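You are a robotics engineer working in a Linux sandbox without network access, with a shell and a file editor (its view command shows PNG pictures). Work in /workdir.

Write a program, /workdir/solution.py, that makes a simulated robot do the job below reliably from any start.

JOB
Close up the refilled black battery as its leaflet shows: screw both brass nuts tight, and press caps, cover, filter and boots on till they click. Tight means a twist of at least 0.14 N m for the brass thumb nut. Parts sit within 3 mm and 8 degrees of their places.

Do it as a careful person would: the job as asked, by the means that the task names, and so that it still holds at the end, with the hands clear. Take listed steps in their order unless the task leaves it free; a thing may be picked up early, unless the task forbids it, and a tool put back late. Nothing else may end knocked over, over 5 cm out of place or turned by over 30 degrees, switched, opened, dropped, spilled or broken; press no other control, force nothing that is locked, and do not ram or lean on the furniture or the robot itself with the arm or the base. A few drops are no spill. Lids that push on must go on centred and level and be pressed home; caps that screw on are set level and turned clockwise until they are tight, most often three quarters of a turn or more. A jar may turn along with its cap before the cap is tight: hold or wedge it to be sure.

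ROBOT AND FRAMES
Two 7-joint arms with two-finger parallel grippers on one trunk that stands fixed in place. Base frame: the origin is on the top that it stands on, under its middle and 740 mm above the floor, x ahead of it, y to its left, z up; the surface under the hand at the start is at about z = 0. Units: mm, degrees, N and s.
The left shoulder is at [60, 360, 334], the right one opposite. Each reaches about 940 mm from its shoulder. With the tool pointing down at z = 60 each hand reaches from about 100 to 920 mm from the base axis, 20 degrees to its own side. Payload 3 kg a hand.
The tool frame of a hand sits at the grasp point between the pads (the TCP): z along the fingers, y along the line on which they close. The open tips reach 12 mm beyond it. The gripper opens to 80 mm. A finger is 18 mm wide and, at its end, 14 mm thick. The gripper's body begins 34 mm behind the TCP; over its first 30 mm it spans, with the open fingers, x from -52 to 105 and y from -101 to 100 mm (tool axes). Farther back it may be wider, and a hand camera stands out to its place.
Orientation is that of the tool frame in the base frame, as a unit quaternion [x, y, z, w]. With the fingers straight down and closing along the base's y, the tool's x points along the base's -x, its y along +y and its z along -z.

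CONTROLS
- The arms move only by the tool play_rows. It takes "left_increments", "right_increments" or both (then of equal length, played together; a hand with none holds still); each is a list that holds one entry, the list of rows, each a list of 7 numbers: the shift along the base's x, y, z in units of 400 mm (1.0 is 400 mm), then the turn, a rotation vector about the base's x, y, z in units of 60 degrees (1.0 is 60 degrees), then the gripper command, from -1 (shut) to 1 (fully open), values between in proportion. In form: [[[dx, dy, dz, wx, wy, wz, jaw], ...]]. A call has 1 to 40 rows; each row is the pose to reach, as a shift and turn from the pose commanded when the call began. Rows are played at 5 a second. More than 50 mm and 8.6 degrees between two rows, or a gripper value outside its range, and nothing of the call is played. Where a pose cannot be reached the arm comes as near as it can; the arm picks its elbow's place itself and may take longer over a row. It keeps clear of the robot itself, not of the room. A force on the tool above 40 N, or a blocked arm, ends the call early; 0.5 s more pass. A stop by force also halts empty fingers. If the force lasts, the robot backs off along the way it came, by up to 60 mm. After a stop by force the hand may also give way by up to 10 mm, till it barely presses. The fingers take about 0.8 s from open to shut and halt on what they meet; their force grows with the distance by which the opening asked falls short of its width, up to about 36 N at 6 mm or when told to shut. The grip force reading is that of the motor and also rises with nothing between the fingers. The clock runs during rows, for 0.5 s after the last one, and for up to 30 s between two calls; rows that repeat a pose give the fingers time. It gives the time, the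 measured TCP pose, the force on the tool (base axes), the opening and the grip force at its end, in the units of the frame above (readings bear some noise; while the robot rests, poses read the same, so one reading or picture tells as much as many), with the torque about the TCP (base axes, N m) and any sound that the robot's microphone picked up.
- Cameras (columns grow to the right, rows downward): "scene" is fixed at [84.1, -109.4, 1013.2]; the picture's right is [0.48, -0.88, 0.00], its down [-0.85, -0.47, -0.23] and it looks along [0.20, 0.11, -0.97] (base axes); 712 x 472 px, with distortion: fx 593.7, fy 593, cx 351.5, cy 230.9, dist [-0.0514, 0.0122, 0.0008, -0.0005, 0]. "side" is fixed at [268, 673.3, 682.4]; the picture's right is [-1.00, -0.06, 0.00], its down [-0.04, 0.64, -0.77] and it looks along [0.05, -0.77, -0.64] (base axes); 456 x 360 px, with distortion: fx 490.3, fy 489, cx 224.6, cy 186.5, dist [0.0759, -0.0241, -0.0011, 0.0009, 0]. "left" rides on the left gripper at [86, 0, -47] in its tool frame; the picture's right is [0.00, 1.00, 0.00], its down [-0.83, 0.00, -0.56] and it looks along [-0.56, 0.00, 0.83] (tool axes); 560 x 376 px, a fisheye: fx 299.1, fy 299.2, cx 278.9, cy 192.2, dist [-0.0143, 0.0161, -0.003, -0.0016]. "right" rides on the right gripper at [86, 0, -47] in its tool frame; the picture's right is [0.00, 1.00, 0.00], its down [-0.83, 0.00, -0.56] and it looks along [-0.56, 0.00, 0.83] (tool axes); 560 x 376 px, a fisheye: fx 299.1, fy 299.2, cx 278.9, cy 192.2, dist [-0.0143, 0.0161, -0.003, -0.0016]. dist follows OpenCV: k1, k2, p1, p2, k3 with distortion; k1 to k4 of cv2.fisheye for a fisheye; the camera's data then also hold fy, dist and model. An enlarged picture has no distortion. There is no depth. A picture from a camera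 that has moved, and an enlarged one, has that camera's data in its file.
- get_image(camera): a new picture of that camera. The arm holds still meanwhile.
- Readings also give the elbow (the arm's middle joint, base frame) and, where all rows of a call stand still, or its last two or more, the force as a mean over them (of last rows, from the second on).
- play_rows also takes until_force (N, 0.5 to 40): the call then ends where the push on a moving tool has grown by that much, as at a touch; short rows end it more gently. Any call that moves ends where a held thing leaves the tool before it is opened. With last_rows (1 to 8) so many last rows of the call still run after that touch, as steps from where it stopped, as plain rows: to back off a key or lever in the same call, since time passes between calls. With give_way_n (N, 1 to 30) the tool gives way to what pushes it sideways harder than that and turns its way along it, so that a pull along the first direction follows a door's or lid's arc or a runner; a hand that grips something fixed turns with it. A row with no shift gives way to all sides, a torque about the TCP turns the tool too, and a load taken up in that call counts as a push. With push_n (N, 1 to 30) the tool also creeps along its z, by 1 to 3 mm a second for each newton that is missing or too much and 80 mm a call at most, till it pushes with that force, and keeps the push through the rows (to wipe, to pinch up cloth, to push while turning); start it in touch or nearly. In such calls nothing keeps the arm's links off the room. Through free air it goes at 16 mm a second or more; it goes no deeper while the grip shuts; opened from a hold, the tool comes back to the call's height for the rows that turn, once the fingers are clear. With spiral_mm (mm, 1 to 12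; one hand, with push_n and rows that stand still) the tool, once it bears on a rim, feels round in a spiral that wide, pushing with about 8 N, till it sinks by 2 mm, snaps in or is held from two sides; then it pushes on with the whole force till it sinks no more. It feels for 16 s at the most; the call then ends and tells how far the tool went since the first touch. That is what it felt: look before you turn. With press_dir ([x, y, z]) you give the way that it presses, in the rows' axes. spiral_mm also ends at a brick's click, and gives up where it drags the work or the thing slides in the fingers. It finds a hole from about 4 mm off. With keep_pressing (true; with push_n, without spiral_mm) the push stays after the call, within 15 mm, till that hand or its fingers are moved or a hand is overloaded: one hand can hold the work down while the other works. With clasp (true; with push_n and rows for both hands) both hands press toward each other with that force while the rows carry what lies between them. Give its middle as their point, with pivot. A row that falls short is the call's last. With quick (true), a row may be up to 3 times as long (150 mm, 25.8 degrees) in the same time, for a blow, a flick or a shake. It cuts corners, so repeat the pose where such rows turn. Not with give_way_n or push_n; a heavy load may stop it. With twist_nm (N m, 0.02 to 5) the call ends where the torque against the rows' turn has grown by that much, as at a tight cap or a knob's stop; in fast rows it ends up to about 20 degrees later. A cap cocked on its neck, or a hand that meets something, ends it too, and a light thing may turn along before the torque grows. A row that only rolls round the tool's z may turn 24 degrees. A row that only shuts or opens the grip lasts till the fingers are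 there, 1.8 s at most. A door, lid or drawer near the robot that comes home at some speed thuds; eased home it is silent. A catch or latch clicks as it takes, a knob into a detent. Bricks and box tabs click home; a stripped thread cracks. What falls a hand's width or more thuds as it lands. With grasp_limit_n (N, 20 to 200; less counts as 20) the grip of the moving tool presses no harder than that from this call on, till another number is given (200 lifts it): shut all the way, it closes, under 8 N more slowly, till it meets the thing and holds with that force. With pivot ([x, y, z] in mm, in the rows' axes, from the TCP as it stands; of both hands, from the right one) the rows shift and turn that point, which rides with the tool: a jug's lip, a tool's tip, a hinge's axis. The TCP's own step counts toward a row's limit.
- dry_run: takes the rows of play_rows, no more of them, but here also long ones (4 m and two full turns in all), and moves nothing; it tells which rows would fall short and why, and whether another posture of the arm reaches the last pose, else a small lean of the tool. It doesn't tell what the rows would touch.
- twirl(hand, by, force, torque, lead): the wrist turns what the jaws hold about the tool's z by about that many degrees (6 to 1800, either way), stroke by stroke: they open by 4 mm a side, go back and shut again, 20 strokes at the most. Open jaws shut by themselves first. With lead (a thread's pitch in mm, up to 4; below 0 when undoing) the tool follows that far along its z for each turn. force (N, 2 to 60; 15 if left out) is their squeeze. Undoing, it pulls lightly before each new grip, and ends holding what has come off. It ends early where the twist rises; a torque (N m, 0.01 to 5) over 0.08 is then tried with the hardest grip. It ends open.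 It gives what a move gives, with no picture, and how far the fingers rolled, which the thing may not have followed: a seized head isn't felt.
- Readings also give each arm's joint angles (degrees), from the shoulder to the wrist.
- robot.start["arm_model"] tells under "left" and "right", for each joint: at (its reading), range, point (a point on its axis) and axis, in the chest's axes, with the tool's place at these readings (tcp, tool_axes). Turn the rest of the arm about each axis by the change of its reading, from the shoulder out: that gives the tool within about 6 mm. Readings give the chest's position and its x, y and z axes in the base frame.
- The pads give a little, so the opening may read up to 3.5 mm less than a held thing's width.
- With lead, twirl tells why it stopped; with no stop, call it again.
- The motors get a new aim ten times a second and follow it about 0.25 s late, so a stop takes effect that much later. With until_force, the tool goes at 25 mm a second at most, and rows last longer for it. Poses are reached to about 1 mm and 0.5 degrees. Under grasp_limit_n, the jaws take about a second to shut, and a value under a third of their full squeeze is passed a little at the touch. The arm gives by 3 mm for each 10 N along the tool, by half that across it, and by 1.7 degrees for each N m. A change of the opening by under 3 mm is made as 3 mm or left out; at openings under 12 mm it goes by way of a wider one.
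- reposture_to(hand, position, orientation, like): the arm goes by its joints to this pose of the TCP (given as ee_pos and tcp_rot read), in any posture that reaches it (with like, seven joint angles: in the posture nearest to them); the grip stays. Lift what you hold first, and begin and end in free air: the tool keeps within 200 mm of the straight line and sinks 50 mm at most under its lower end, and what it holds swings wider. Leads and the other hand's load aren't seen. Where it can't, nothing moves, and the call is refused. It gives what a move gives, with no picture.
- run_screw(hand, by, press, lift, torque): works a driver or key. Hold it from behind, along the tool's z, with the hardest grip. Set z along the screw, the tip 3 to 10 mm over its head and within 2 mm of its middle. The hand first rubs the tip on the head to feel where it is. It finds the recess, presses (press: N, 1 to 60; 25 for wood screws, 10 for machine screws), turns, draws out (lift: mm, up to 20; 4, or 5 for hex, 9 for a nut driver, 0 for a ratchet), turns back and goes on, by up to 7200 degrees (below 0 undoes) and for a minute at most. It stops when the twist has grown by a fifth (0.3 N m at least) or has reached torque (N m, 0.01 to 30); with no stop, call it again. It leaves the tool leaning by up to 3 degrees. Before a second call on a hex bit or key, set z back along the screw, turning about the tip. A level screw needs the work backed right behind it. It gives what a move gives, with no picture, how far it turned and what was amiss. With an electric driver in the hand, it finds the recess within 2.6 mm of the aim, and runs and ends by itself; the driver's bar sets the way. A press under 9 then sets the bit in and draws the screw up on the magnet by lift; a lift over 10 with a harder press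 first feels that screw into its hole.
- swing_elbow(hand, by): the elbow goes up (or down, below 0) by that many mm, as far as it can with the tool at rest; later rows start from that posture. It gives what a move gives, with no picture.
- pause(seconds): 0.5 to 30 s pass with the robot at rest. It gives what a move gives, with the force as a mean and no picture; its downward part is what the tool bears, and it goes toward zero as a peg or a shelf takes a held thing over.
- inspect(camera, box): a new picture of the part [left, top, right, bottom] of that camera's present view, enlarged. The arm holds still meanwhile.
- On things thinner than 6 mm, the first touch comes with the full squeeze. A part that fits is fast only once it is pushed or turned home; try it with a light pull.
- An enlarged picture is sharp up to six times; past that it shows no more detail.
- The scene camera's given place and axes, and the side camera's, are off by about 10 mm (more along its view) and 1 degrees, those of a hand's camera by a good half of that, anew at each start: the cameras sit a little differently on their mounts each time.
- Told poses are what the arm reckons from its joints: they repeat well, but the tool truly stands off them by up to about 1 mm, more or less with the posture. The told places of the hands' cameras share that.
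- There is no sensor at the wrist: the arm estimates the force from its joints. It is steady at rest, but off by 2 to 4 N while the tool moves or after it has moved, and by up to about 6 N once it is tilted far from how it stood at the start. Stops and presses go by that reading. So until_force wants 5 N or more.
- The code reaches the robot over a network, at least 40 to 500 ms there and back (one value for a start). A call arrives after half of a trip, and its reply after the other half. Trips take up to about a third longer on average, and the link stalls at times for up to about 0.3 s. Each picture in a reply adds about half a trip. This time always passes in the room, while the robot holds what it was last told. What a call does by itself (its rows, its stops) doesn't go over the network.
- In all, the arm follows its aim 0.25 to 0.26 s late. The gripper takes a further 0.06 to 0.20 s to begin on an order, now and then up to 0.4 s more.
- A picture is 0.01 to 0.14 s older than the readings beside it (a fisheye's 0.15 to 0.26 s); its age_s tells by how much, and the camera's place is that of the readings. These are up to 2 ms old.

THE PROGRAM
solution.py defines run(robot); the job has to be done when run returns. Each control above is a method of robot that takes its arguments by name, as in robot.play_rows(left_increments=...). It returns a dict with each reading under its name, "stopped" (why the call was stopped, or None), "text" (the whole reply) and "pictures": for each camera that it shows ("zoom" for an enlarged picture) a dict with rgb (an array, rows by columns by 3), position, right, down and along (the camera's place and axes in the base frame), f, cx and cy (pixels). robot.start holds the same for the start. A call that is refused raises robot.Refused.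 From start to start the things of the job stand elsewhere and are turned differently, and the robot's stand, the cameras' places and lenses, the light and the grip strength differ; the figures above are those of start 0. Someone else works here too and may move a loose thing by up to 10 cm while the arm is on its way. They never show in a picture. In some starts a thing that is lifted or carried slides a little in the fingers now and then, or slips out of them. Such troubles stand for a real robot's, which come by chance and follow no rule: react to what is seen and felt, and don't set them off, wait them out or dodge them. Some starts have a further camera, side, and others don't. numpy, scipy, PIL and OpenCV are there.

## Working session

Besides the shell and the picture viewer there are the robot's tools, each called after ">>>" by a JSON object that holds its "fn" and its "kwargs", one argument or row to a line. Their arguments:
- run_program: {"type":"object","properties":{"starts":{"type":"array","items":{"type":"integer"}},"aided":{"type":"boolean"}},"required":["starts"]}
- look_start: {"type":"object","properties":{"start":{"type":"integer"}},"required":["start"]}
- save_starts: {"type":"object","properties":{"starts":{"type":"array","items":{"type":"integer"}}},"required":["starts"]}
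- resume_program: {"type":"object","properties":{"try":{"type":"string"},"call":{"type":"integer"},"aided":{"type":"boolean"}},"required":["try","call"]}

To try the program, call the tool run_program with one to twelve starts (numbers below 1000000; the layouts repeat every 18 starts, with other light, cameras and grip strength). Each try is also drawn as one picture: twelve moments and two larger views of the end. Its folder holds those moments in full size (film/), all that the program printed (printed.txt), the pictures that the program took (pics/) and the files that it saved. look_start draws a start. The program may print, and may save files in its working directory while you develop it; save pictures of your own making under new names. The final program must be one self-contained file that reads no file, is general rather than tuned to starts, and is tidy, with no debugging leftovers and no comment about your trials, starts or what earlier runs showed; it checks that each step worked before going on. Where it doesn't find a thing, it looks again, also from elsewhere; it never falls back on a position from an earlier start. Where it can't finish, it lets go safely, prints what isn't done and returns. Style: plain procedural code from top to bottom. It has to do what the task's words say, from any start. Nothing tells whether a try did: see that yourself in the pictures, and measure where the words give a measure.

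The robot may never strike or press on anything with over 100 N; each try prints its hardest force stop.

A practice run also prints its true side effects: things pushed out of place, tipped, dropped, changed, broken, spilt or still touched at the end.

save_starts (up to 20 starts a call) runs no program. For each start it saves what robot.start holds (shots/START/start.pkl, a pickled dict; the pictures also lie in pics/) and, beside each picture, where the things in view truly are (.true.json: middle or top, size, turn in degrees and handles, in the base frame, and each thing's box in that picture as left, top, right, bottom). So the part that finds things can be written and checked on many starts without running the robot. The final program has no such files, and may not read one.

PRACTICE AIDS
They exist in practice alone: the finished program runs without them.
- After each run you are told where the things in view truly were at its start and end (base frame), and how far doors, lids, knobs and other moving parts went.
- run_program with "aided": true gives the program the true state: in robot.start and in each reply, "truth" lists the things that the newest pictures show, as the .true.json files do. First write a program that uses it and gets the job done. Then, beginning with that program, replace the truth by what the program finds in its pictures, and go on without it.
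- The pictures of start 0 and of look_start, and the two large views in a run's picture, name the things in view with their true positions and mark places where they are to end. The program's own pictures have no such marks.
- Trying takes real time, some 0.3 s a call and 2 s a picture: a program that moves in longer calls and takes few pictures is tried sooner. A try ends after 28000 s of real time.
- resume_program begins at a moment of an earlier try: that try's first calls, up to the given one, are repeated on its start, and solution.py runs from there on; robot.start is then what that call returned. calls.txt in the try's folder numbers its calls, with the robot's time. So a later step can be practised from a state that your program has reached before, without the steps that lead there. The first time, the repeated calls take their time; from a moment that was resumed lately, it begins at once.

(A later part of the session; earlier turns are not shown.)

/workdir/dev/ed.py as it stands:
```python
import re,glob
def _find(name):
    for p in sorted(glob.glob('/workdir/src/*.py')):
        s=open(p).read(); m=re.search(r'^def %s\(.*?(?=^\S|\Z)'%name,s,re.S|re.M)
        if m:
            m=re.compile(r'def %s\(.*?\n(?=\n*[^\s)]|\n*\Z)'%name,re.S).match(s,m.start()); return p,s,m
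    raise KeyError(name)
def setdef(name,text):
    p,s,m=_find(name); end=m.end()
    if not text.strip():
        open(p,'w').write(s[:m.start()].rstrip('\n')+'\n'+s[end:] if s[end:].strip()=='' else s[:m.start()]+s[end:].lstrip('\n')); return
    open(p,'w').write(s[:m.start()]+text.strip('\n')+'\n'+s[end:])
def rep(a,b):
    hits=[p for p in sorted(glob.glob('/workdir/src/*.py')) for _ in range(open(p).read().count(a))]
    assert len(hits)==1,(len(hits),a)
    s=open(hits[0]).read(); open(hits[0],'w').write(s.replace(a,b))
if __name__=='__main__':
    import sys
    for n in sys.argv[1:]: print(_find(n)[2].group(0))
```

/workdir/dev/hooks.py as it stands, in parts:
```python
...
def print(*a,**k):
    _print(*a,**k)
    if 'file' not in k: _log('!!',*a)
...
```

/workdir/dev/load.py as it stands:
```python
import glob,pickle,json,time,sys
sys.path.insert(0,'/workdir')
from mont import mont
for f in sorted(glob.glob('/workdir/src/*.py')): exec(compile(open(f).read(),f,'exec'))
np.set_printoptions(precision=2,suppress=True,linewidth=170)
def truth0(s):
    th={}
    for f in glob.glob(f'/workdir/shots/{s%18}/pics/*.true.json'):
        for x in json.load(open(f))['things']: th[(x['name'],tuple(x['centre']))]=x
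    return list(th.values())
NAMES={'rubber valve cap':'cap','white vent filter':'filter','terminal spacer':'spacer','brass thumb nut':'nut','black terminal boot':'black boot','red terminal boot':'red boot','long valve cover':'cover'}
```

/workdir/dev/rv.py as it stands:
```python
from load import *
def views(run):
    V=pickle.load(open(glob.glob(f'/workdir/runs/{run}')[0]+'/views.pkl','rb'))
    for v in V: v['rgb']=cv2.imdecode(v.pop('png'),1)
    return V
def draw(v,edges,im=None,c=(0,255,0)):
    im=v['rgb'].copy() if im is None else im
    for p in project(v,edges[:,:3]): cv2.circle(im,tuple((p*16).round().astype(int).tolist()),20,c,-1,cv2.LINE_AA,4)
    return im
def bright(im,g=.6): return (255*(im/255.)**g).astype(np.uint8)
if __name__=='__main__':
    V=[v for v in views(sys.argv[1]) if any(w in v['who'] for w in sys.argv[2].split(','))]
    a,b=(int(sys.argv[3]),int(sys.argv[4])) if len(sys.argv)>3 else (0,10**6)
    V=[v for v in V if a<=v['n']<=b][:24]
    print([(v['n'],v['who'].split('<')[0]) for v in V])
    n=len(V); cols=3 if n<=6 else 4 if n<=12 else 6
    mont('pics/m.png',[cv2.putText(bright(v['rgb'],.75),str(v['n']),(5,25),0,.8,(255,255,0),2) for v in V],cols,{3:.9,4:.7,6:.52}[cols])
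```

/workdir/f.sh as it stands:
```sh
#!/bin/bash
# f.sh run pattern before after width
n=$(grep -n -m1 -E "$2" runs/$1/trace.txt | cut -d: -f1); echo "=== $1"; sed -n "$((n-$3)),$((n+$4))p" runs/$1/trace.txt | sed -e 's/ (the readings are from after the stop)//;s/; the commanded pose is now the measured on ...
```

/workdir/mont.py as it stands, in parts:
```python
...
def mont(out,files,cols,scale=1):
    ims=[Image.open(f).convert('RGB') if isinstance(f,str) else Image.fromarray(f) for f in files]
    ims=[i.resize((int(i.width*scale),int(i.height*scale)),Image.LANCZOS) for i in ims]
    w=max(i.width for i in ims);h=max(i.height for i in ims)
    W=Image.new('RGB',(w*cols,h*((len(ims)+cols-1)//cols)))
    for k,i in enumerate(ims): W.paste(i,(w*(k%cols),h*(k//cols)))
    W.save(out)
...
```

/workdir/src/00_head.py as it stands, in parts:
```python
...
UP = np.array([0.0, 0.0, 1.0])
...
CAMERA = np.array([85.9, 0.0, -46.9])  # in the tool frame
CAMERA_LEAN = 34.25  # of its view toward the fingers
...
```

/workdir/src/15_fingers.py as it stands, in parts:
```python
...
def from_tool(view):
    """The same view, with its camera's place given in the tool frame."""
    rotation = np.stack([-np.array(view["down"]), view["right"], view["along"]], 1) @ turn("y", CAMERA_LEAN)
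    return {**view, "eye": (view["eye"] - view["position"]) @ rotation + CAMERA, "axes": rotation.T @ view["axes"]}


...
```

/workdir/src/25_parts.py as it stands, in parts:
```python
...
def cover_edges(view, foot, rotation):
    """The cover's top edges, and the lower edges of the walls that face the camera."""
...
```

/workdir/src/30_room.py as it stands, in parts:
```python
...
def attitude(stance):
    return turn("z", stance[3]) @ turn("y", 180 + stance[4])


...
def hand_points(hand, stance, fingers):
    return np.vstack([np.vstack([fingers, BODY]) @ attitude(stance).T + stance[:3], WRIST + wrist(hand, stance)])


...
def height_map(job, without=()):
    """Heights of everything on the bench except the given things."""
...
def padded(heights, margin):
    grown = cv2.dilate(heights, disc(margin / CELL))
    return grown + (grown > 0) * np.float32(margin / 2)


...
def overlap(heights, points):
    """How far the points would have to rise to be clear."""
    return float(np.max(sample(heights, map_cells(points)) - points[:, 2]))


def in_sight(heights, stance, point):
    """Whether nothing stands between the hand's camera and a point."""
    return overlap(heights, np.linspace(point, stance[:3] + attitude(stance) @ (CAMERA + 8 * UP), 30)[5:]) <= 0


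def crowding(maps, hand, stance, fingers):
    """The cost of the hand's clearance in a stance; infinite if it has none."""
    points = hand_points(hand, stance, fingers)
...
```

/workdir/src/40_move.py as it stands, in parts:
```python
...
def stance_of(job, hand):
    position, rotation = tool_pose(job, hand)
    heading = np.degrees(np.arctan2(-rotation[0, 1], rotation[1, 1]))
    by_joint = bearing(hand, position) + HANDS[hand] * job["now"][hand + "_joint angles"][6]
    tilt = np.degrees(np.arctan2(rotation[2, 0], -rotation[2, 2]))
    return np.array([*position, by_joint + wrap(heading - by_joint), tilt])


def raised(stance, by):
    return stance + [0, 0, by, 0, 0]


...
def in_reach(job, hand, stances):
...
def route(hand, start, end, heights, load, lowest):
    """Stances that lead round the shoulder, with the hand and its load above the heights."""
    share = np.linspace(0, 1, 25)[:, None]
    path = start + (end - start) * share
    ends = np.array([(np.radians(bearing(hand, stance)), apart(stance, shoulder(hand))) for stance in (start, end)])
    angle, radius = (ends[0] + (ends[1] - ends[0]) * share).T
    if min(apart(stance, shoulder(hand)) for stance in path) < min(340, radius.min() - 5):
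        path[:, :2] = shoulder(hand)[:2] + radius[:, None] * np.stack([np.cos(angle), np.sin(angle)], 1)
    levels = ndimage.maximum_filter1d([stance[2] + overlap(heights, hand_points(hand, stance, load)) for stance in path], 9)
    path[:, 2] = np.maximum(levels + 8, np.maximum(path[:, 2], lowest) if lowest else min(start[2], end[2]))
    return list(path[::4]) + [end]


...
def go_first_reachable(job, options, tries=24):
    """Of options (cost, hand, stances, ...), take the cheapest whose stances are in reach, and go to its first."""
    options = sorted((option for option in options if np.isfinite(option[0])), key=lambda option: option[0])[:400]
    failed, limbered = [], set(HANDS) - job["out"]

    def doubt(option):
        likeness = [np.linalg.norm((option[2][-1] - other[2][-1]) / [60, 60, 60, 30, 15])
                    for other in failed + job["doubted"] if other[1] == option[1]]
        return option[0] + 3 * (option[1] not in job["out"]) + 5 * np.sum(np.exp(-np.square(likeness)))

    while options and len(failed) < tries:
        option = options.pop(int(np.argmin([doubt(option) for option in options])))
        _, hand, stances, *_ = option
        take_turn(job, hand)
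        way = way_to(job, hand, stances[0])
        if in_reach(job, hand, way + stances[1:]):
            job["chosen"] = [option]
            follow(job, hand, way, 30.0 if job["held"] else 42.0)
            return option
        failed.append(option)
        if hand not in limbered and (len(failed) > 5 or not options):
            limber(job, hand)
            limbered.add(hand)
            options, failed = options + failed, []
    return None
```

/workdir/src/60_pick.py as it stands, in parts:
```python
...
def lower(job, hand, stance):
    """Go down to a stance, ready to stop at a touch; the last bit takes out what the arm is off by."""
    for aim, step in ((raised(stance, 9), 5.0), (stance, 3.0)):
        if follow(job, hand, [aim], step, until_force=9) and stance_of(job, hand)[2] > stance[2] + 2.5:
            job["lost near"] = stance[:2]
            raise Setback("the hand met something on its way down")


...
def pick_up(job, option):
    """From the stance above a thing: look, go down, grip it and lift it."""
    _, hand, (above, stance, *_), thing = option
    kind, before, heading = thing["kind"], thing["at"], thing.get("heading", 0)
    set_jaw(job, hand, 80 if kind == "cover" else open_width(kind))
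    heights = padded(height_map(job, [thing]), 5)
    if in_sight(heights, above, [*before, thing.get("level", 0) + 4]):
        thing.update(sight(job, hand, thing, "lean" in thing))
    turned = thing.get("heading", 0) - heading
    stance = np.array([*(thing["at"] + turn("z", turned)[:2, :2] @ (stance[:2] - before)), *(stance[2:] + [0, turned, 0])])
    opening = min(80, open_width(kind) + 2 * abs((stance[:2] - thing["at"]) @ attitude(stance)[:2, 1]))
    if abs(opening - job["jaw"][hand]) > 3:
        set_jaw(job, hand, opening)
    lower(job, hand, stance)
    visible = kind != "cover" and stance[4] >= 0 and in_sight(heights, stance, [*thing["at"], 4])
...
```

>>> {"fn": "run_program", "kwargs": {
  "starts": [31,49,26,40,42,45,46,48],
  "aided": true
}}

```text
start 31: the program ran to its end; ended at 1416 s after 784 calls; force stops 0; side effects: none; picture: runs/027_start31/film.png
truly, at the start (base frame, mm): refilled battery middle [301.0, -122.0, 58.0], turned 8.0 degrees; terminal spacer middle [233.0, 101.0, 5.0], turned 28.0 degrees; terminal spacer middle [193.0, -184.0, 5.0], turned -56.0 degrees; rubber valve cap middle [237.0, 141.0, 6.0], turned -43.0 degrees; rubber valve cap middle [407.0, 138.0, 6.0], turned 178.0 degrees; rubber valve cap middle [143.0, 68.0, 6.0], turned 12.0 degrees; rubber valve cap middle [397.0, 179.0, 6.0], turned 169.0 degrees; rubber valve cap middle [278.0, 236.0, 6.0], turned -15.0 degrees; rubber valve cap middle [43.0, 75.0, 6.0], turned -73.0 degrees; long valve cover middle [385.0, 37.0, 7.0], turned -94.0 degrees; white vent filter middle [374.0, -253.0, 9.0], turned -80.0 degrees; brass thumb nut middle [424.0, -231.0, 6.0], turned 165.0 degrees; brass thumb nut middle [316.0, -246.0, 6.0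], turned 141.0 degrees; red terminal boot middle [282.0, 36.0, 15.0], turned 128.0 degrees; black terminal boot middle [287.0, -38.0, 15.0], turned 81.0 degrees; plate pack middle [371.0, -316.0, 60.0], turned -90.0 degrees
truly, at the end (base frame, mm): refilled battery middle [295.0, -82.0, 58.0], turned 8.0 degrees; terminal spacer middle [351.0, -44.0, 98.0], turned 146.0 degrees; terminal spacer middle [230.0, -61.0, 98.0], turned -162.0 degrees; rubber valve cap middle [309.0, -99.0, 86.0], turned -119.0 degrees; rubber valve cap middle [263.0, -106.0, 86.0], turned 65.0 degrees; rubber valve cap middle [286.0, -103.0, 86.0], turned -40.0 degrees; rubber valve cap middle [240.0, -110.0, 86.0], turned 71.0 degrees; rubber valve cap middle [333.0, -96.0, 86.0], turned -120.0 degrees; rubber valve cap middle [356.0, -93.0, 86.0], turned 145.0 degrees; long valve cover middle [298.0, -101.0, 87.0], turned -172.0 degrees; white vent filter middle [291.0, -52.0, 95.0], turned -99.0 degrees; brass thumb nut middle [230.0, -61.0, 108.0], turned 65.0 degrees; brass thumb nut middle [351.0, -44.0, 108.0], turned -170.0 degrees; red terminal boot middle [230.0, -61.0, 105.0], turned 46.0 degrees; black terminal boot middle [351.0, -44.0, 105.0], turned -168.0 degrees
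cap: the cap slipped out of the fingers
nut: the nut slipped out of the fingers
The battery is closed up.

start 49: the program ran to its end; ended at 1383 s after 739 calls; force stops 0; side effects: none; picture: runs/027_start49/film.png
truly, at the start (base frame, mm): refilled battery middle [301.0, -122.0, 58.0], turned 8.0 degrees; terminal spacer middle [233.0, 101.0, 5.0], turned 28.0 degrees; terminal spacer middle [193.0, -184.0, 5.0], turned -56.0 degrees; rubber valve cap middle [237.0, 141.0, 6.0], turned -43.0 degrees; rubber valve cap middle [407.0, 138.0, 6.0], turned 178.0 degrees; rubber valve cap middle [143.0, 68.0, 6.0], turned 12.0 degrees; rubber valve cap middle [397.0, 179.0, 6.0], turned 169.0 degrees; rubber valve cap middle [278.0, 236.0, 6.0], turned -15.0 degrees; rubber valve cap middle [43.0, 75.0, 6.0], turned -73.0 degrees; long valve cover middle [385.0, 37.0, 7.0], turned -94.0 degrees; white vent filter middle [374.0, -253.0, 9.0], turned -80.0 degrees; brass thumb nut middle [424.0, -231.0, 6.0], turned 165.0 degrees; brass thumb nut middle [316.0, -246.0, 6.0], turned 141.0 degrees; red terminal boot middle [282.0, 36.0, 15.0], turned 128.0 degrees; black terminal boot middle [287.0, -38.0, 15.0], turned 81.0 degrees; leaflet middle [569.0, -62.0, 133.0], turned -95.0 degrees
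truly, at the end (base frame, mm): refilled battery middle [294.0, -82.0, 58.0], turned 9.0 degrees; terminal spacer middle [350.0, -44.0, 98.0], turned -38.0 degrees; terminal spacer middle [230.0, -63.0, 98.0], turned -161.0 degrees; rubber valve cap middle [309.0, -100.0, 86.0], turned -118.0 degrees; rubber valve cap middle [262.0, -107.0, 86.0], turned 67.0 degrees; rubber valve cap middle [285.0, -103.0, 86.0], turned -39.0 degrees; rubber valve cap middle [239.0, -110.0, 86.0], turned 70.0 degrees; rubber valve cap middle [332.0, -96.0, 86.0], turned -120.0 degrees; rubber valve cap middle [355.0, -92.0, 86.0], turned 175.0 degrees; long valve cover middle [297.0, -101.0, 87.0], turned -171.0 degrees; white vent filter middle [289.0, -52.0, 95.0], turned -105.0 degrees; brass thumb nut middle [229.0, -62.0, 108.0], turned -44.0 degrees; brass thumb nut middle [350.0, -44.0, 108.0], turned 47.0 degrees; red terminal boot middle [229.0, -62.0, 105.0], turned 48.0 degrees; black terminal boot middle [350.0, -44.0, 105.0], turned -171.0 degrees
The battery is closed up.

start 26: the program ran to its end; ended at 1698 s after 963 calls; force stops 0; side effects: none; picture: runs/027_start26/film.png
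truly, at the start (base frame, mm): refilled battery middle [56.0, 160.0, 58.0], turned -121.0 degrees; terminal spacer middle [287.0, 265.0, 5.0], turned 55.0 degrees; terminal spacer middle [342.0, 361.0, 5.0], turned -16.0 degrees; rubber valve cap middle [335.0, 104.0, 6.0], turned -174.0 degrees; rubber valve cap middle [165.0, 442.0, 6.0], turned 67.0 degrees; rubber valve cap middle [73.0, 517.0, 6.0], turned 160.0 degrees; rubber valve cap middle [283.0, 332.0, 6.0], turned -34.0 degrees; rubber valve cap middle [214.0, 104.0, 6.0], turned -47.0 degrees; rubber valve cap middle [220.0, 342.0, 6.0], turned 88.0 degrees; long valve cover middle [253.0, 472.0, 7.0], turned 90.0 degrees; white vent filter middle [224.0, 301.0, 9.0], turned 163.0 degrees; brass thumb nut middle [340.0, 402.0, 6.0], turned 33.0 degrees; brass thumb nut middle [325.0, 9.0, 6.0], turned -133.0 degrees; red terminal boot middle [382.0, 122.0, 15.0], turned 83.0 degrees; black terminal boot middle [117.0, 24.0, 15.0], turned 57.0 degrees; leaflet middle [539.0, 177.0, 133.0], turned -91.0 degrees
truly, at the end (base frame, mm): refilled battery middle [56.0, 159.0, 58.0], turned -121.0 degrees; terminal spacer middle [113.0, 196.0, 98.0], turned 27.0 degrees; terminal spacer middle [50.0, 91.0, 98.0], turned 158.0 degrees; rubber valve cap middle [58.0, 199.0, 86.0], turned -161.0 degrees; rubber valve cap middle [10.0, 119.0, 86.0], turned 95.0 degrees; rubber valve cap middle [22.0, 139.0, 86.0], turned 146.0 degrees; rubber valve cap middle [46.0, 179.0, 86.0], turned -107.0 degrees; rubber valve cap middle [70.0, 219.0, 86.0], turned -118.0 degrees; rubber valve cap middle [34.0, 159.0, 86.0], turned 27.0 degrees; long valve cover middle [40.0, 169.0, 87.0], turned 59.0 degrees;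 white vent filter middle [83.0, 143.0, 95.0], turned 169.0 degrees; brass thumb nut middle [51.0, 91.0, 108.0], turned -160.0 degrees; brass thumb nut middle [113.0, 196.0, 108.0], turned -124.0 degrees; red terminal boot middle [113.0, 196.0, 105.0], turned 147.0 degrees; black terminal boot middle [51.0, 91.0, 105.0], turned 138.0 degrees
cap: the cap has not clicked
The battery is closed up.

start 40: the program ran to its end; ended at 1103 s after 620 calls; force stops 1, the hardest at 40 N; side effects: none; picture: runs/027_start40/film.png
truly, at the start (base frame, mm): refilled battery middle [261.0, -30.0, 58.0], turned -101.0 degrees; terminal spacer middle [358.0, 87.0, 5.0], turned 176.0 degrees; terminal spacer middle [149.0, 8.0, 5.0], turned 50.0 degrees; rubber valve cap middle [398.0, 0.0, 6.0], turned 83.0 degrees; rubber valve cap middle [352.0, 181.0, 6.0], turned -33.0 degrees; rubber valve cap middle [398.0, 55.0, 6.0], turned 76.0 degrees; rubber valve cap middle [254.0, 138.0, 6.0], turned 163.0 degrees; rubber valve cap middle [210.0, 184.0, 6.0], turned -179.0 degrees; rubber valve cap middle [241.0, 261.0, 6.0], turned 127.0 degrees; long valve cover middle [126.0, 198.0, 7.0], turned 89.0 degrees; white vent filter middle [432.0, 18.0, 9.0], turned 64.0 degrees; brass thumb nut middle [348.0, -47.0, 6.0], turned -102.0 degrees; brass thumb nut middle [352.0, -185.0, 6.0], turned 35.0 degrees; red terminal boot middle [130.0, -148.0, 15.0], turned 163.0 degrees; black terminal boot middle [403.0, -64.0, 15.0], turned 16.0 degrees; leaflet middle [611.0, -10.0, 133.0], turned -83.0 degrees
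truly, at the end (base frame, mm): refilled battery middle [262.0, -30.0, 58.0], turned -101.0 degrees; terminal spacer middle [303.0, 25.0, 98.0], turned 57.0 degrees; terminal spacer middle [280.0, -96.0, 98.0], turned 28.0 degrees; rubber valve cap middle [232.0, -84.0, 86.0], turned 120.0 degrees; rubber valve cap middle [250.0, 8.0, 86.0], turned -61.0 degrees; rubber valve cap middle [241.0, -38.0, 86.0], turned 8.0 degrees; rubber valve cap middle [254.0, 31.0, 86.0], turned 140.0 degrees; rubber valve cap middle [237.0, -61.0, 86.0], turned 95.0 degrees; long valve cover middle [243.0, -27.0, 87.0], turned 79.0 degrees; white vent filter middle [293.0, -36.0, 96.0], turned 68.0 degrees; brass thumb nut middle [280.0, -96.0, 108.0], turned -73.0 degrees; brass thumb nut middle [303.0, 24.0, 108.0], turned 29.0 degrees; red terminal boot middle [303.0, 24.0, 105.0], turned 177.0 degrees; black terminal boot middle [280.0, -96.0, 105.0], turned 13.0 degrees
cover: the cover sits askew in the fingers
The battery is closed up.

start 42: the program ran to its end; ended at 868 s after 347 calls; force stops 0; side effects: none; picture: runs/027_start42/film.png
truly, at the start (base frame, mm): refilled battery middle [323.0, 9.0, 58.0], turned 94.0 degrees; terminal spacer middle [220.0, 103.0, 5.0], turned -75.0 degrees; terminal spacer middle [414.0, 48.0, 5.0], turned -156.0 degrees; rubber valve cap middle [185.0, -53.0, 6.0], turned -152.0 degrees; rubber valve cap middle [258.0, 188.0, 6.0], turned -165.0 degrees; rubber valve cap middle [414.0, -19.0, 6.0], turned -170.0 degrees; rubber valve cap middle [349.0, -125.0, 6.0], turned 113.0 degrees; rubber valve cap middle [260.0, 229.0, 6.0], turned -25.0 degrees; rubber valve cap middle [226.0, 184.0,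 6.0], turned 84.0 degrees; long valve cover middle [405.0, 200.0, 7.0], turned -98.0 degrees; white vent filter middle [146.0, -130.0, 9.0], turned -132.0 degrees; brass thumb nut middle [462.0, 88.0, 6.0], turned -145.0 degrees; brass thumb nut middle [235.0, -168.0, 6.0], turned 104.0 degrees; red terminal boot middle [171.0, -4.0, 15.0], turned 0.0 degrees; black terminal boot middle [226.0, -28.0, 15.0], turned 165.0 degrees; plate pack middle [371.0, -316.0, 60.0], turned -90.0 degrees
truly, at the end (base frame, mm): refilled battery middle [323.0, 9.0, 58.0], turned 94.0 degrees; terminal spacer middle [220.0, 103.0, 5.0], turned -75.0 degrees; terminal spacer middle [414.0, -157.0, 5.0], turned -145.0 degrees; rubber valve cap middle [340.0, 46.0, 86.0], turned -119.0 degrees; rubber valve cap middle [344.0, -24.0, 86.0], turned 138.0 degrees; rubber valve cap middle [466.0, 65.0, 6.0], turned -179.0 degrees; rubber valve cap middle [341.0, 23.0, 86.0], turned 124.0 degrees; rubber valve cap middle [346.0, -48.0, 86.0], turned -45.0 degrees; rubber valve cap middle [343.0, -1.0, 86.0], turned 33.0 degrees; long valve cover middle [401.0, 218.0, 7.0], turned -90.0 degrees; white vent filter middle [146.0, -130.0, 9.0], turned -132.0 degrees; brass thumb nut middle [462.0, 88.0, 6.0], turned -145.0 degrees; brass thumb nut middle [235.0, -168.0, 6.0], turned 104.0 degrees; red terminal boot middle [171.0, -4.0, 15.0], turned 0.0 degrees; black terminal boot middle [226.0, -28.0, 15.0], turned 165.0 degrees
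cap: the cap slipped out of the fingers
cap: no hand can get at the cap
cap: no hand can get at the cap
cap: no hand can get at the cap
cap: no hand can get at the cap
cap: no hand can get at the cap
cap: no hand can get at the cap
cap: no hand can get at the cap
cap: no hand can get at the cap
Not done: cap, cover, filter, spacer, spacer, nut, nut, black boot, red boot

start 45: the program ran to its end; ended at 1147 s after 661 calls; force stops 0; side effects: none; picture: runs/027_start45/film.png
truly, at the start (base frame, mm): refilled battery middle [269.0, -34.0, 58.0], turned 5.0 degrees; terminal spacer middle [204.0, 49.0, 5.0], turned -171.0 degrees; terminal spacer middle [132.0, -101.0, 5.0], turned 10.0 degrees; rubber valve cap middle [204.0, 264.0, 6.0], turned 127.0 degrees; rubber valve cap middle [264.0, 326.0, 6.0], turned 94.0 degrees; rubber valve cap middle [262.0, 208.0, 6.0], turned 41.0 degrees; rubber valve cap middle [385.0, 139.0, 6.0], turned -31.0 degrees; rubber valve cap middle [72.0, 130.0, 6.0], turned -116.0 degrees; rubber valve cap middle [393.0, 69.0, 6.0], turned 40.0 degrees; long valve cover middle [421.0, 251.0, 7.0], turned -77.0 degrees; white vent filter middle [439.0, -20.0, 9.0], turned -23.0 degrees; brass thumb nut middle [268.0, 77.0, 6.0], turned -2.0 degrees; brass thumb nut middle [181.0, 206.0, 6.0], turned 0.0 degrees; red terminal boot middle [309.0, 185.0, 15.0], turned 67.0 degrees; black terminal boot middle [128.0, 4.0, 15.0], turned 84.0 degrees; leaflet middle [582.0, 610.0, 133.0], turned -90.0 degrees
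truly, at the end (base frame, mm): refilled battery middle [268.0, -33.0, 58.0], turned 5.0 degrees; terminal spacer middle [326.0, 3.0, 98.0], turned 57.0 degrees; terminal spacer middle [205.0, -8.0, 98.0], turned 5.0 degrees; rubber valve cap middle [328.0, -46.0, 86.0], turned 19.0 degrees; rubber valve cap middle [305.0, -49.0, 86.0], turned 51.0 degrees; rubber valve cap middle [211.0, -57.0, 86.0], turned 106.0 degrees; rubber valve cap middle [281.0, -51.0, 86.0], turned -8.0 degrees; rubber valve cap middle [258.0, -53.0, 86.0], turned -45.0 degrees; rubber valve cap middle [235.0, -55.0, 86.0], turned 129.0 degrees; long valve cover middle [270.0, -52.0, 87.0], turned 5.0 degrees; white vent filter middle [265.0, -2.0, 96.0], turned -67.0 degrees; brass thumb nut middle [326.0, 3.0, 108.0], turned 104.0 degrees; brass thumb nut middle [205.0, -8.0, 108.0], turned 5.0 degrees; red terminal boot middle [205.0, -8.0, 105.0], turned 104.0 degrees; black terminal boot middle [326.0, 3.0, 105.0], turned -74.0 degrees
cap: the cap is no longer where it was seen
The battery is closed up.

start 46: the program ran to its end; ended at 1363 s after 768 calls; force stops 0; side effects: none; picture: runs/027_start46/film.png
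truly, at the start (base frame, mm): refilled battery middle [271.0, -16.0, 58.0], turned -93.0 degrees; terminal spacer middle [362.0, -16.0, 5.0], turned -106.0 degrees; terminal spacer middle [389.0, -154.0, 5.0], turned 120.0 degrees; rubber valve cap middle [283.0, -156.0, 6.0], turned -17.0 degrees; rubber valve cap middle [451.0, -34.0, 6.0], turned -140.0 degrees; rubber valve cap middle [313.0, 228.0, 6.0], turned 4.0 degrees; rubber valve cap middle [166.0, 78.0, 6.0], turned -13.0 degrees; rubber valve cap middle [177.0, -6.0, 6.0], turned -89.0 degrees; rubber valve cap middle [49.0, 149.0, 6.0], turned -163.0 degrees; long valve cover middle [429.0, 80.0, 7.0], turned 107.0 degrees; white vent filter middle [228.0, -161.0, 9.0], turned -29.0 degrees; brass thumb nut middle [88.0, -108.0, 6.0], turned 137.0 degrees; brass thumb nut middle [376.0, -56.0, 6.0], turned -180.0 degrees; red terminal boot middle [253.0, -251.0, 15.0], turned 173.0 degrees; black terminal boot middle [451.0, -142.0, 15.0], turned -139.0 degrees; plate pack middle [371.0, -316.0, 60.0], turned -90.0 degrees
truly, at the end (base frame, mm): refilled battery middle [271.0, -16.0, 58.0], turned -94.0 degrees; terminal spacer middle [297.0, -79.0, 98.0], turned -34.0 degrees; terminal spacer middle [305.0, 43.0, 98.0], turned 120.0 degrees; rubber valve cap middle [249.0, -50.0, 86.0], turned -13.0 degrees; rubber valve cap middle [252.0, -3.0, 86.0], turned -72.0 degrees; rubber valve cap middle [255.0, 44.0, 86.0], turned -23.0 degrees; rubber valve cap middle [251.0, -27.0, 86.0], turned 63.0 degrees; rubber valve cap middle [248.0, -73.0, 86.0], turned -14.0 degrees; rubber valve cap middle [254.0, 20.0, 86.0], turned 150.0 degrees; long valve cover middle [252.0, -15.0, 87.0], turned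 86.0 degrees; white vent filter middle [302.0, -18.0, 95.0], turned 85.0 degrees; brass thumb nut middle [297.0, -79.0, 108.0], turned 141.0 degrees; brass thumb nut middle [304.0, 43.0, 108.0], turned -101.0 degrees; red terminal boot middle [304.0, 43.0, 105.0], turned 179.0 degrees; black terminal boot middle [297.0, -79.0, 105.0], turned 168.0 degrees
filter: the filter is no longer where it was seen
The battery is closed up.

start 48: the program ran to its end; ended at 1274 s after 729 calls; force stops 1, the hardest at 102 N; side effects: none; picture: runs/027_start48/film.png
truly, at the start (base frame, mm): refilled battery middle [296.0, -20.0, 58.0], turned -92.0 degrees; terminal spacer middle [217.0, 36.0, 5.0], turned -63.0 degrees; terminal spacer middle [245.0, -139.0, 5.0], turned -81.0 degrees; rubber valve cap middle [371.0, 47.0, 6.0], turned 111.0 degrees; rubber valve cap middle [464.0, -14.0, 6.0], turned 165.0 degrees; rubber valve cap middle [214.0, -55.0, 6.0], turned -36.0 degrees; rubber valve cap middle [445.0, 79.0, 6.0], turned -21.0 degrees; rubber valve cap middle [311.0, 268.0, 6.0], turned -144.0 degrees; rubber valve cap middle [212.0, 261.0, 6.0], turned -29.0 degrees; long valve cover middle [293.0, 168.0, 7.0], turned -135.0 degrees; white vent filter middle [446.0, -203.0, 9.0], turned 153.0 degrees; brass thumb nut middle [372.0, -9.0, 6.0], turned -65.0 degrees; brass thumb nut middle [426.0, -21.0, 6.0], turned 35.0 degrees; red terminal boot middle [412.0, 162.0, 15.0], turned 41.0 degrees; black terminal boot middle [182.0, 139.0, 15.0], turned 38.0 degrees; leaflet middle [600.0, -103.0, 133.0], turned -94.0 degrees
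truly, at the end (base frame, mm): refilled battery middle [295.0, -19.0, 58.0], turned -92.0 degrees; terminal spacer middle [323.0, -81.0, 98.0], turned -33.0 degrees; terminal spacer middle [327.0, 40.0, 98.0], turned -85.0 degrees; rubber valve cap middle [275.0, -54.0, 86.0], turned -170.0 degrees; rubber valve cap middle [278.0, 40.0, 86.0], turned -120.0 degrees; rubber valve cap middle [275.0, -78.0, 86.0], turned 22.0 degrees; rubber valve cap middle [276.0, -31.0, 86.0], turned -21.0 degrees; rubber valve cap middle [278.0, 16.0, 86.0], turned -170.0 degrees; rubber valve cap middle [277.0, -7.0, 86.0], turned -41.0 degrees; long valve cover middle [277.0, -19.0, 87.0], turned -92.0 degrees; white vent filter middle [326.0, -20.0, 95.0], turned 135.0 degrees; brass thumb nut middle [324.0, -81.0, 108.0], turned -126.0 degrees; brass thumb nut middle [327.0, 41.0, 108.0], turned 77.0 degrees; red terminal boot middle [327.0, 41.0, 105.0], turned 18.0 degrees; black terminal boot middle [324.0, -81.0, 105.0], turned 15.0 degrees
cap: the cap is no longer where it was seen
cap: stopped in row 6 (left hand): the force on the tool passed its limit at 102 N (the readings are from after the stop); the commanded pose is now the measured one
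The battery is closed up.
```

```bash
cd /workdir; ./f.sh 027_start48 "102 N" 12 3 150; ./f.sh 027_start40 "limit at" 3 1 200;  ./f.sh 027_start40 "askew" 12 2 130
```

```text
=== 027_start48
268 415.3 press_on_top  r [275.9,-54.1,127.2] F [-1.6,0.4,-1.9] w 0.0 27.2  
269 417.5 press_on_top  r [276.5,-54.2,108.2] F [-1.2,0.8,0.2] w 0.0 27.1  
270 420.1 press_on_top  r [276.4,-54.3,104.8] F [-1.7,0.8,-0.1] w 0.0 27.0  stopped in row 10: TOUCH
271 423.6 press<press_on_top  r [276.6,-53.5,103.7] F [-1.3,1.4,-0.3] w 0.0 27.5  heard: snap | stopped in row 15: TOUCH
273 425.1 press_on_top  r [276.5,-54.0,127.2] F [-1.3,0.8,-1.5] w 0.0 27.3  
275 426.3   r [276.2,-54.2,149.8] F [-1.3,1.3,-0.8] w 0.0 27.2  
== STEP cap True 5
  chose None
277 433.3 take_posture<park  r [439.4,-400.3,399.3] F [-1.7,1.3,-0.9] w 0.0 26.5  
278 436.4 take_posture<park reposture_to r [506.0,-480.2,706.2] F [-1.3,1.3,-0.6] w 0.0 27.4  
279 439.4 take_posture<limber reposture_to l [440.2,399.8,400.2] F [3.3,1.2,-2.4] w 80.0 0.0  
281 444.9 move_part  l [231.2,-44.3,147.3] F [5.9,2.8,0.7] w 80.0 0.1  
282 446.6 move_part  l [211.9,-56.8,94.9] F [2.2,2.7,-0.1] w 80.0 0.0  stopped in row 6: LIMIT 102 N
!! cap: stopped in row 6: LIMIT 102 N
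284 448.0 recover  l [212.5,-56.5,170.9] F [3.3,1.6,-1.2] w 80.0 0.1  
  chose None
=== 027_start40
170 247.9 press_on_top  r [240.1,-38.2,127.6] F [-0.6,1.3,0.4] w 0.0 30.8  
171 250.2 press_on_top  r [239.9,-38.1,107.9] F [-0.7,0.7,1.0] w 0.0 31.1  
172 252.8 press_on_top  r [240.1,-37.6,104.4] F [-0.8,0.9,3.0] w 0.0 31.0  stopped in row 10: TOUCH
173 254.2 press<press_on_top  r [240.1,-37.8,103.8] F [0.2,1.4,0.8] w 0.0 0.0  heard: snap | stopped in row 4: LIMIT 40 N
175 255.7 press_on_top  r [240.2,-37.1,127.5] F [-0.9,0.8,-1.1] w 0.0 0.0  
=== 027_start40
250 390.7 lower<pick_up  r [125.4,198.0,17.6] F [-0.6,1.5,1.4] w 53.1 0.2  
251 392.6 pick_up  r [125.4,198.0,17.7] F [-0.6,1.4,1.4] w 43.2 39.9  
252 394.3 pick_up  r [126.7,196.8,57.1] F [0.5,-0.7,-2.4] w 43.2 40.4  
254 399.2 go_over_seat<bring_in  r [242.2,-26.8,159.8] F [-0.1,1.0,0.4] w 43.2 39.9  
  chose (1.3,'right',[242.0,-27.0,100.0,79.0,0.0],[30,-11,34,160,13,30,-27])
255 402.1 sight_battery<bring_in  r [197.2,-18.3,174.8] F [-1.2,1.1,0.0] w 43.2 39.8  
  battery [260.63 -30.48   0.44 258.99] 0.99 208
257 404.1 bring_in  r [242.3,-25.9,174.7] F [-0.4,1.4,-0.5] w 43.2 40.2  
258 406.9 bring_in  r [242.2,-26.3,132.0] F [-0.3,0.3,0.5] w 43.2 39.9  
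   measure_hold<bring_in [ 0.  -1.3  2.7] 0.26
   measure_hold<bring_in [ 0.  -0.1  2.8] 0.23
   measure_hold<bring_in [-0.   0.8 -4. ] 0.19
!! cover: the cover sits askew in the fingers
261 408.6 recover  r [242.0,-26.2,170.5] F [-0.6,-0.3,-0.6] w 43.2 39.9  
263 414.9 put_down<recover  r [175.1,157.1,52.4] F [-1.2,0.1,1.2] w 43.2 40.0  
```

```bash
cd /workdir/dev; python3 - <<'E'
from ed import *
rep('''    """Stances that lead round the shoulder, with the hand and its load above the heights."""''',
'''    """Stances that lead round the shoulder, with the hand and its load above the heights: also the last, if need be."""''')
rep('''    return list(path[::4]) + [end]''','''    return list(path[::4]) + [raised(end, max(0, overlap(heights, hand_points(hand, end, load))))]''')
rep('''take the cheapest whose stances are in reach, and go to its first."""''','''take the cheapest whose stances are in reach, and go to or over its first."""''')
rep('''in_reach(job, hand, way + stances[1:])''','''in_reach(job, hand, way + stances)''')
setdef('in_sight','''
def in_sight(heights, stance, point):
    """Whether a point is in the view of the hand's camera, with nothing between them."""
    across, _, along = (point - stance[:3]) @ attitude(stance) - CAMERA
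    return (abs(np.degrees(np.arctan2(-across, along)) - CAMERA_LEAN) < 28
            and overlap(heights, np.linspace(point, stance[:3] + attitude(stance) @ (CAMERA + 8 * UP), 30)[5:]) <= 0)
''')
rep('''    heights = padded(height_map(job, [thing]), 5)
    if in_sight(heights, above, [*before, thing.get("level", 0) + 4]):''','''    if kind != "cover" and stance_of(job, hand)[2] > above[2] + 15:
        lower(job, hand, above)
    heights = padded(height_map(job, [thing]), 5)
    if in_sight(heights, stance_of(job, hand), [*before, thing.get("level", 0) + 4]):''')
E
python3 - <<'E'
from rv import *
V=[v for v in views('027_start40') if v['who'].startswith('measure_hold') and v['held']['kind']=='cover']
ims=[]
for v in V:
    t=from_tool(v); e=cover_edges(t,v['held']['foot'],attitude([0,0,0,0,0]).T); ims.append(draw(t,e,bright(v['rgb'],.7)))
    print([x for x in v['truth'] if 'cover' in x['name']],v['tool'][0])
V=[v for v in views('027_start42') if 'look_again' in v['who'] and v.get('model')!='fisheye']
print([v['n'] for v in V]); ims.append(V[-1]['rgb'])
mont('/workdir/pics/m.png',ims,3,.8)
E
cd ..; grep -E "STEP|!!|sight|chose \(" runs/027_start42/trace.txt | sed -e 's/, /,/g;s/\.0//g' | cut -c1-60 | sed -n 28,66p
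```

```text
[{'name': 'long valve cover', 'centre': [242.0, -27.0, 122.0], 'size': [147.0, 44.0, 15.0], 'yaw': 79.0, 'tilt': 11, 'foot_top_z': [100.0, 143.0]}] [242.2 -26.3 132. ]
[{'name': 'long valve cover', 'centre': [243.0, -26.0, 122.0], 'size': [147.0, 44.0, 15.0], 'yaw': 80.0, 'tilt': 0, 'foot_top_z': [114.0, 129.0]}] [242.6 -26.5 132.3]
[222, 276, 303, 307, 312, 322, 327, 332, 337, 342]
  sight cap [ 348.7 -124.3] 0.8
  chose (1,'right',[341,23,96,94,0],[-4,9,56,142,-14,34,-30]
== STEP cap True 4
  chose (5,'right',[186,-52,15,60,0],[-12,2,76,167,-10,12,15
  sight cap [184.5 -52.5] 0.88
  sight cap [184.6 -52.3] 0.93
  chose (0.9,'right',[340,46,96,94,0],[-3,15,58,138,-22,36,-
== STEP cap True 5
  chose (4.3,'right',[416,-18,17,12,30],[5,34,36,118,-6,62,3
  sight cap [413.5 -18.2] 0.84
!! cap: the cap slipped out of the fingers
  chose (0.4,'right',[463,-67,333,22,34],[-2,16,40,100,-1,10
  chose (0.5,'right',[290,93,330,39,34],[13,20,52,100,0,98,2
  chose (1.3,'right',[393,89,330,33,34],[15,31,45,84,-6,104,
  chose (0.6,'right',[507,-49,330,22,34],[2,26,38,87,-5,105,
  chose (2.8,'right',[453,107,330,108,34],[21,35,52,82,-46,1
  chose (0.4,'left',[508,185,330,-13,34],[8,10,12,104,2,100,
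  chose (1.1,'left',[520,52,330,-18,34],[17,24,17,85,3,104,1
  chose (12,'left',[416,49,16,-12,30],[20,26,18,122,5,60,22]
  sight spacer [415.   48.3] 0.88
  sight spacer [414.8  47.9] 0.85
  chose (4.6,'left',[416,-157,16,0,30],[34,49,19,90,9,64,44]
  chose (0.4,'right',[456,-143,333,18,34],[11,5,16,110,4,99,
  chose (19.7,'right',[405,200,18,82,0],[35,41,26,101,-25,43
  sight cover [404.  200.3] 0.73
  chose (0.8,'right',[400,218,18,90,0],[37,47,25,96,-27,43,-
  chose (0.4,'left',[442,208,333,-14,34],[8,-2,12,118,4,97,5
!! cap: no hand can get at the cap
  chose (1.7,'left',[465,-77,333,10,34],[22,24,20,88,18,92,4
!! cap: no hand can get at the cap
  chose (2.1,'left',[408,-124,333,-110,34],[36,27,34,86,-36,
!! cap: no hand can get at the cap
  chose (0.4,'right',[463,-67,333,22,34],[15,14,20,100,3,101
!! cap: no hand can get at the cap
  chose (1.1,'right',[443,-46,333,62,34],[20,13,26,101,-14,1
!! cap: no hand can get at the cap
  chose (1.6,'right',[464,-97,333,-18,34],[10,4,14,113,21,90
!! cap: no hand can get at the cap
  chose (2.1,'right',[414,-42,333,102,34],[23,1,30,118,-26,8
```

View /workdir/pics/m.png

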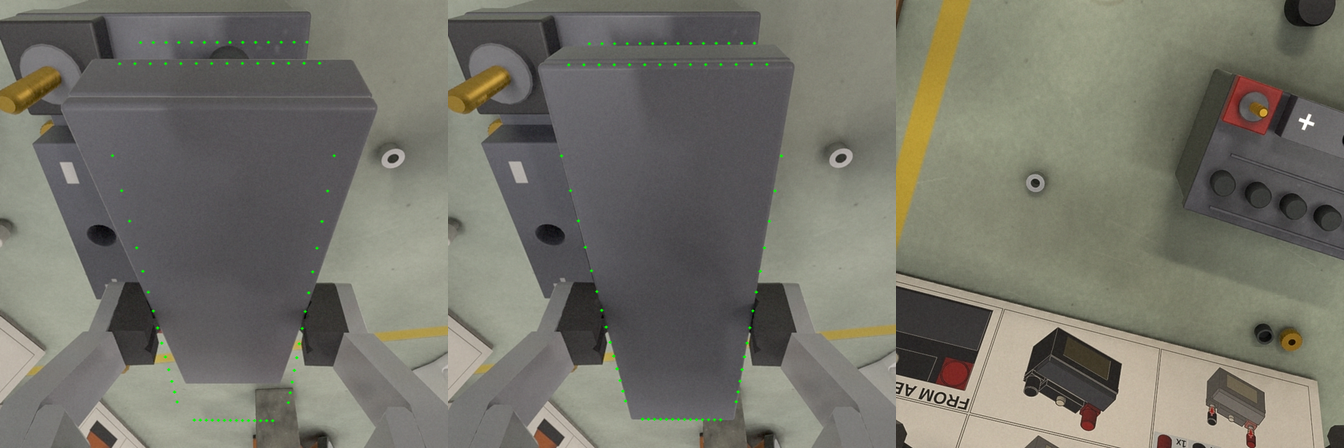

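```bash
cd /workdir && ls && ls src dev && wc -l src/*.py && cat build.sh
```

```text
__pycache__
build.sh
dev
f.sh
last.sh
mont.py
pics
runs
shots
solution.py
src
start0
t0.py
t1.py
tr.sh
dev:
ba.py
c1.py
c2.py
c3.py
c4.py
c5.py
c6.py
c7.py
c8.py
c9.py
e1.py
e2.py
e3.py
e4.py
e5.py
e6.py
ed.py
g1.py
g2.py
geo.py
h1.py
h2.py
he0.npy
he0b.npy
hooks.py
jm.py
kin.py
lib0.py
lib1.py
load.py
mounts.pkl
rv.py
s1.py
s2.py
s3.py
s4.py
s5.py
s6.py
s7.py
s8.py
slides.py
t1.py
t10.py
t11.py
t12.py
t2.py
t3.py
t4.py
t5.py
t6.py
t7.py
t8.py
t9.py
v3.py
v4.py
views0.pkl
views1.pkl
views10.pkl
views11.pkl
views2.pkl
views3.pkl
views4.pkl
views5.pkl
views6.pkl
views7.pkl
views8.pkl
views9.pkl
x1.py
x2.py
x3.py
x4.py
x5.py
x6.py

src:
00_head.py
10_camera.py
15_fingers.py
20_battery.py
25_parts.py
30_room.py
40_move.py
50_look.py
60_pick.py
70_fit.py
80_run.py
   46 src/00_head.py
  163 src/10_camera.py
   30 src/15_fingers.py
   82 src/20_battery.py
  208 src/25_parts.py
  208 src/30_room.py
  213 src/40_move.py
  182 src/50_look.py
  349 src/60_pick.py
  235 src/70_fit.py
   87 src/80_run.py
 1803 total
#!/bin/sh
# sh build.sh -> solution.py with dev hooks; sh build.sh final -> clean
cd /workdir; if [ "$1" = final ]; then cat src/*.py > solution.py; else cat src/*.py $1 dev/hooks.py > solution.py; fi; python3 -m py_compile solution.py
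```

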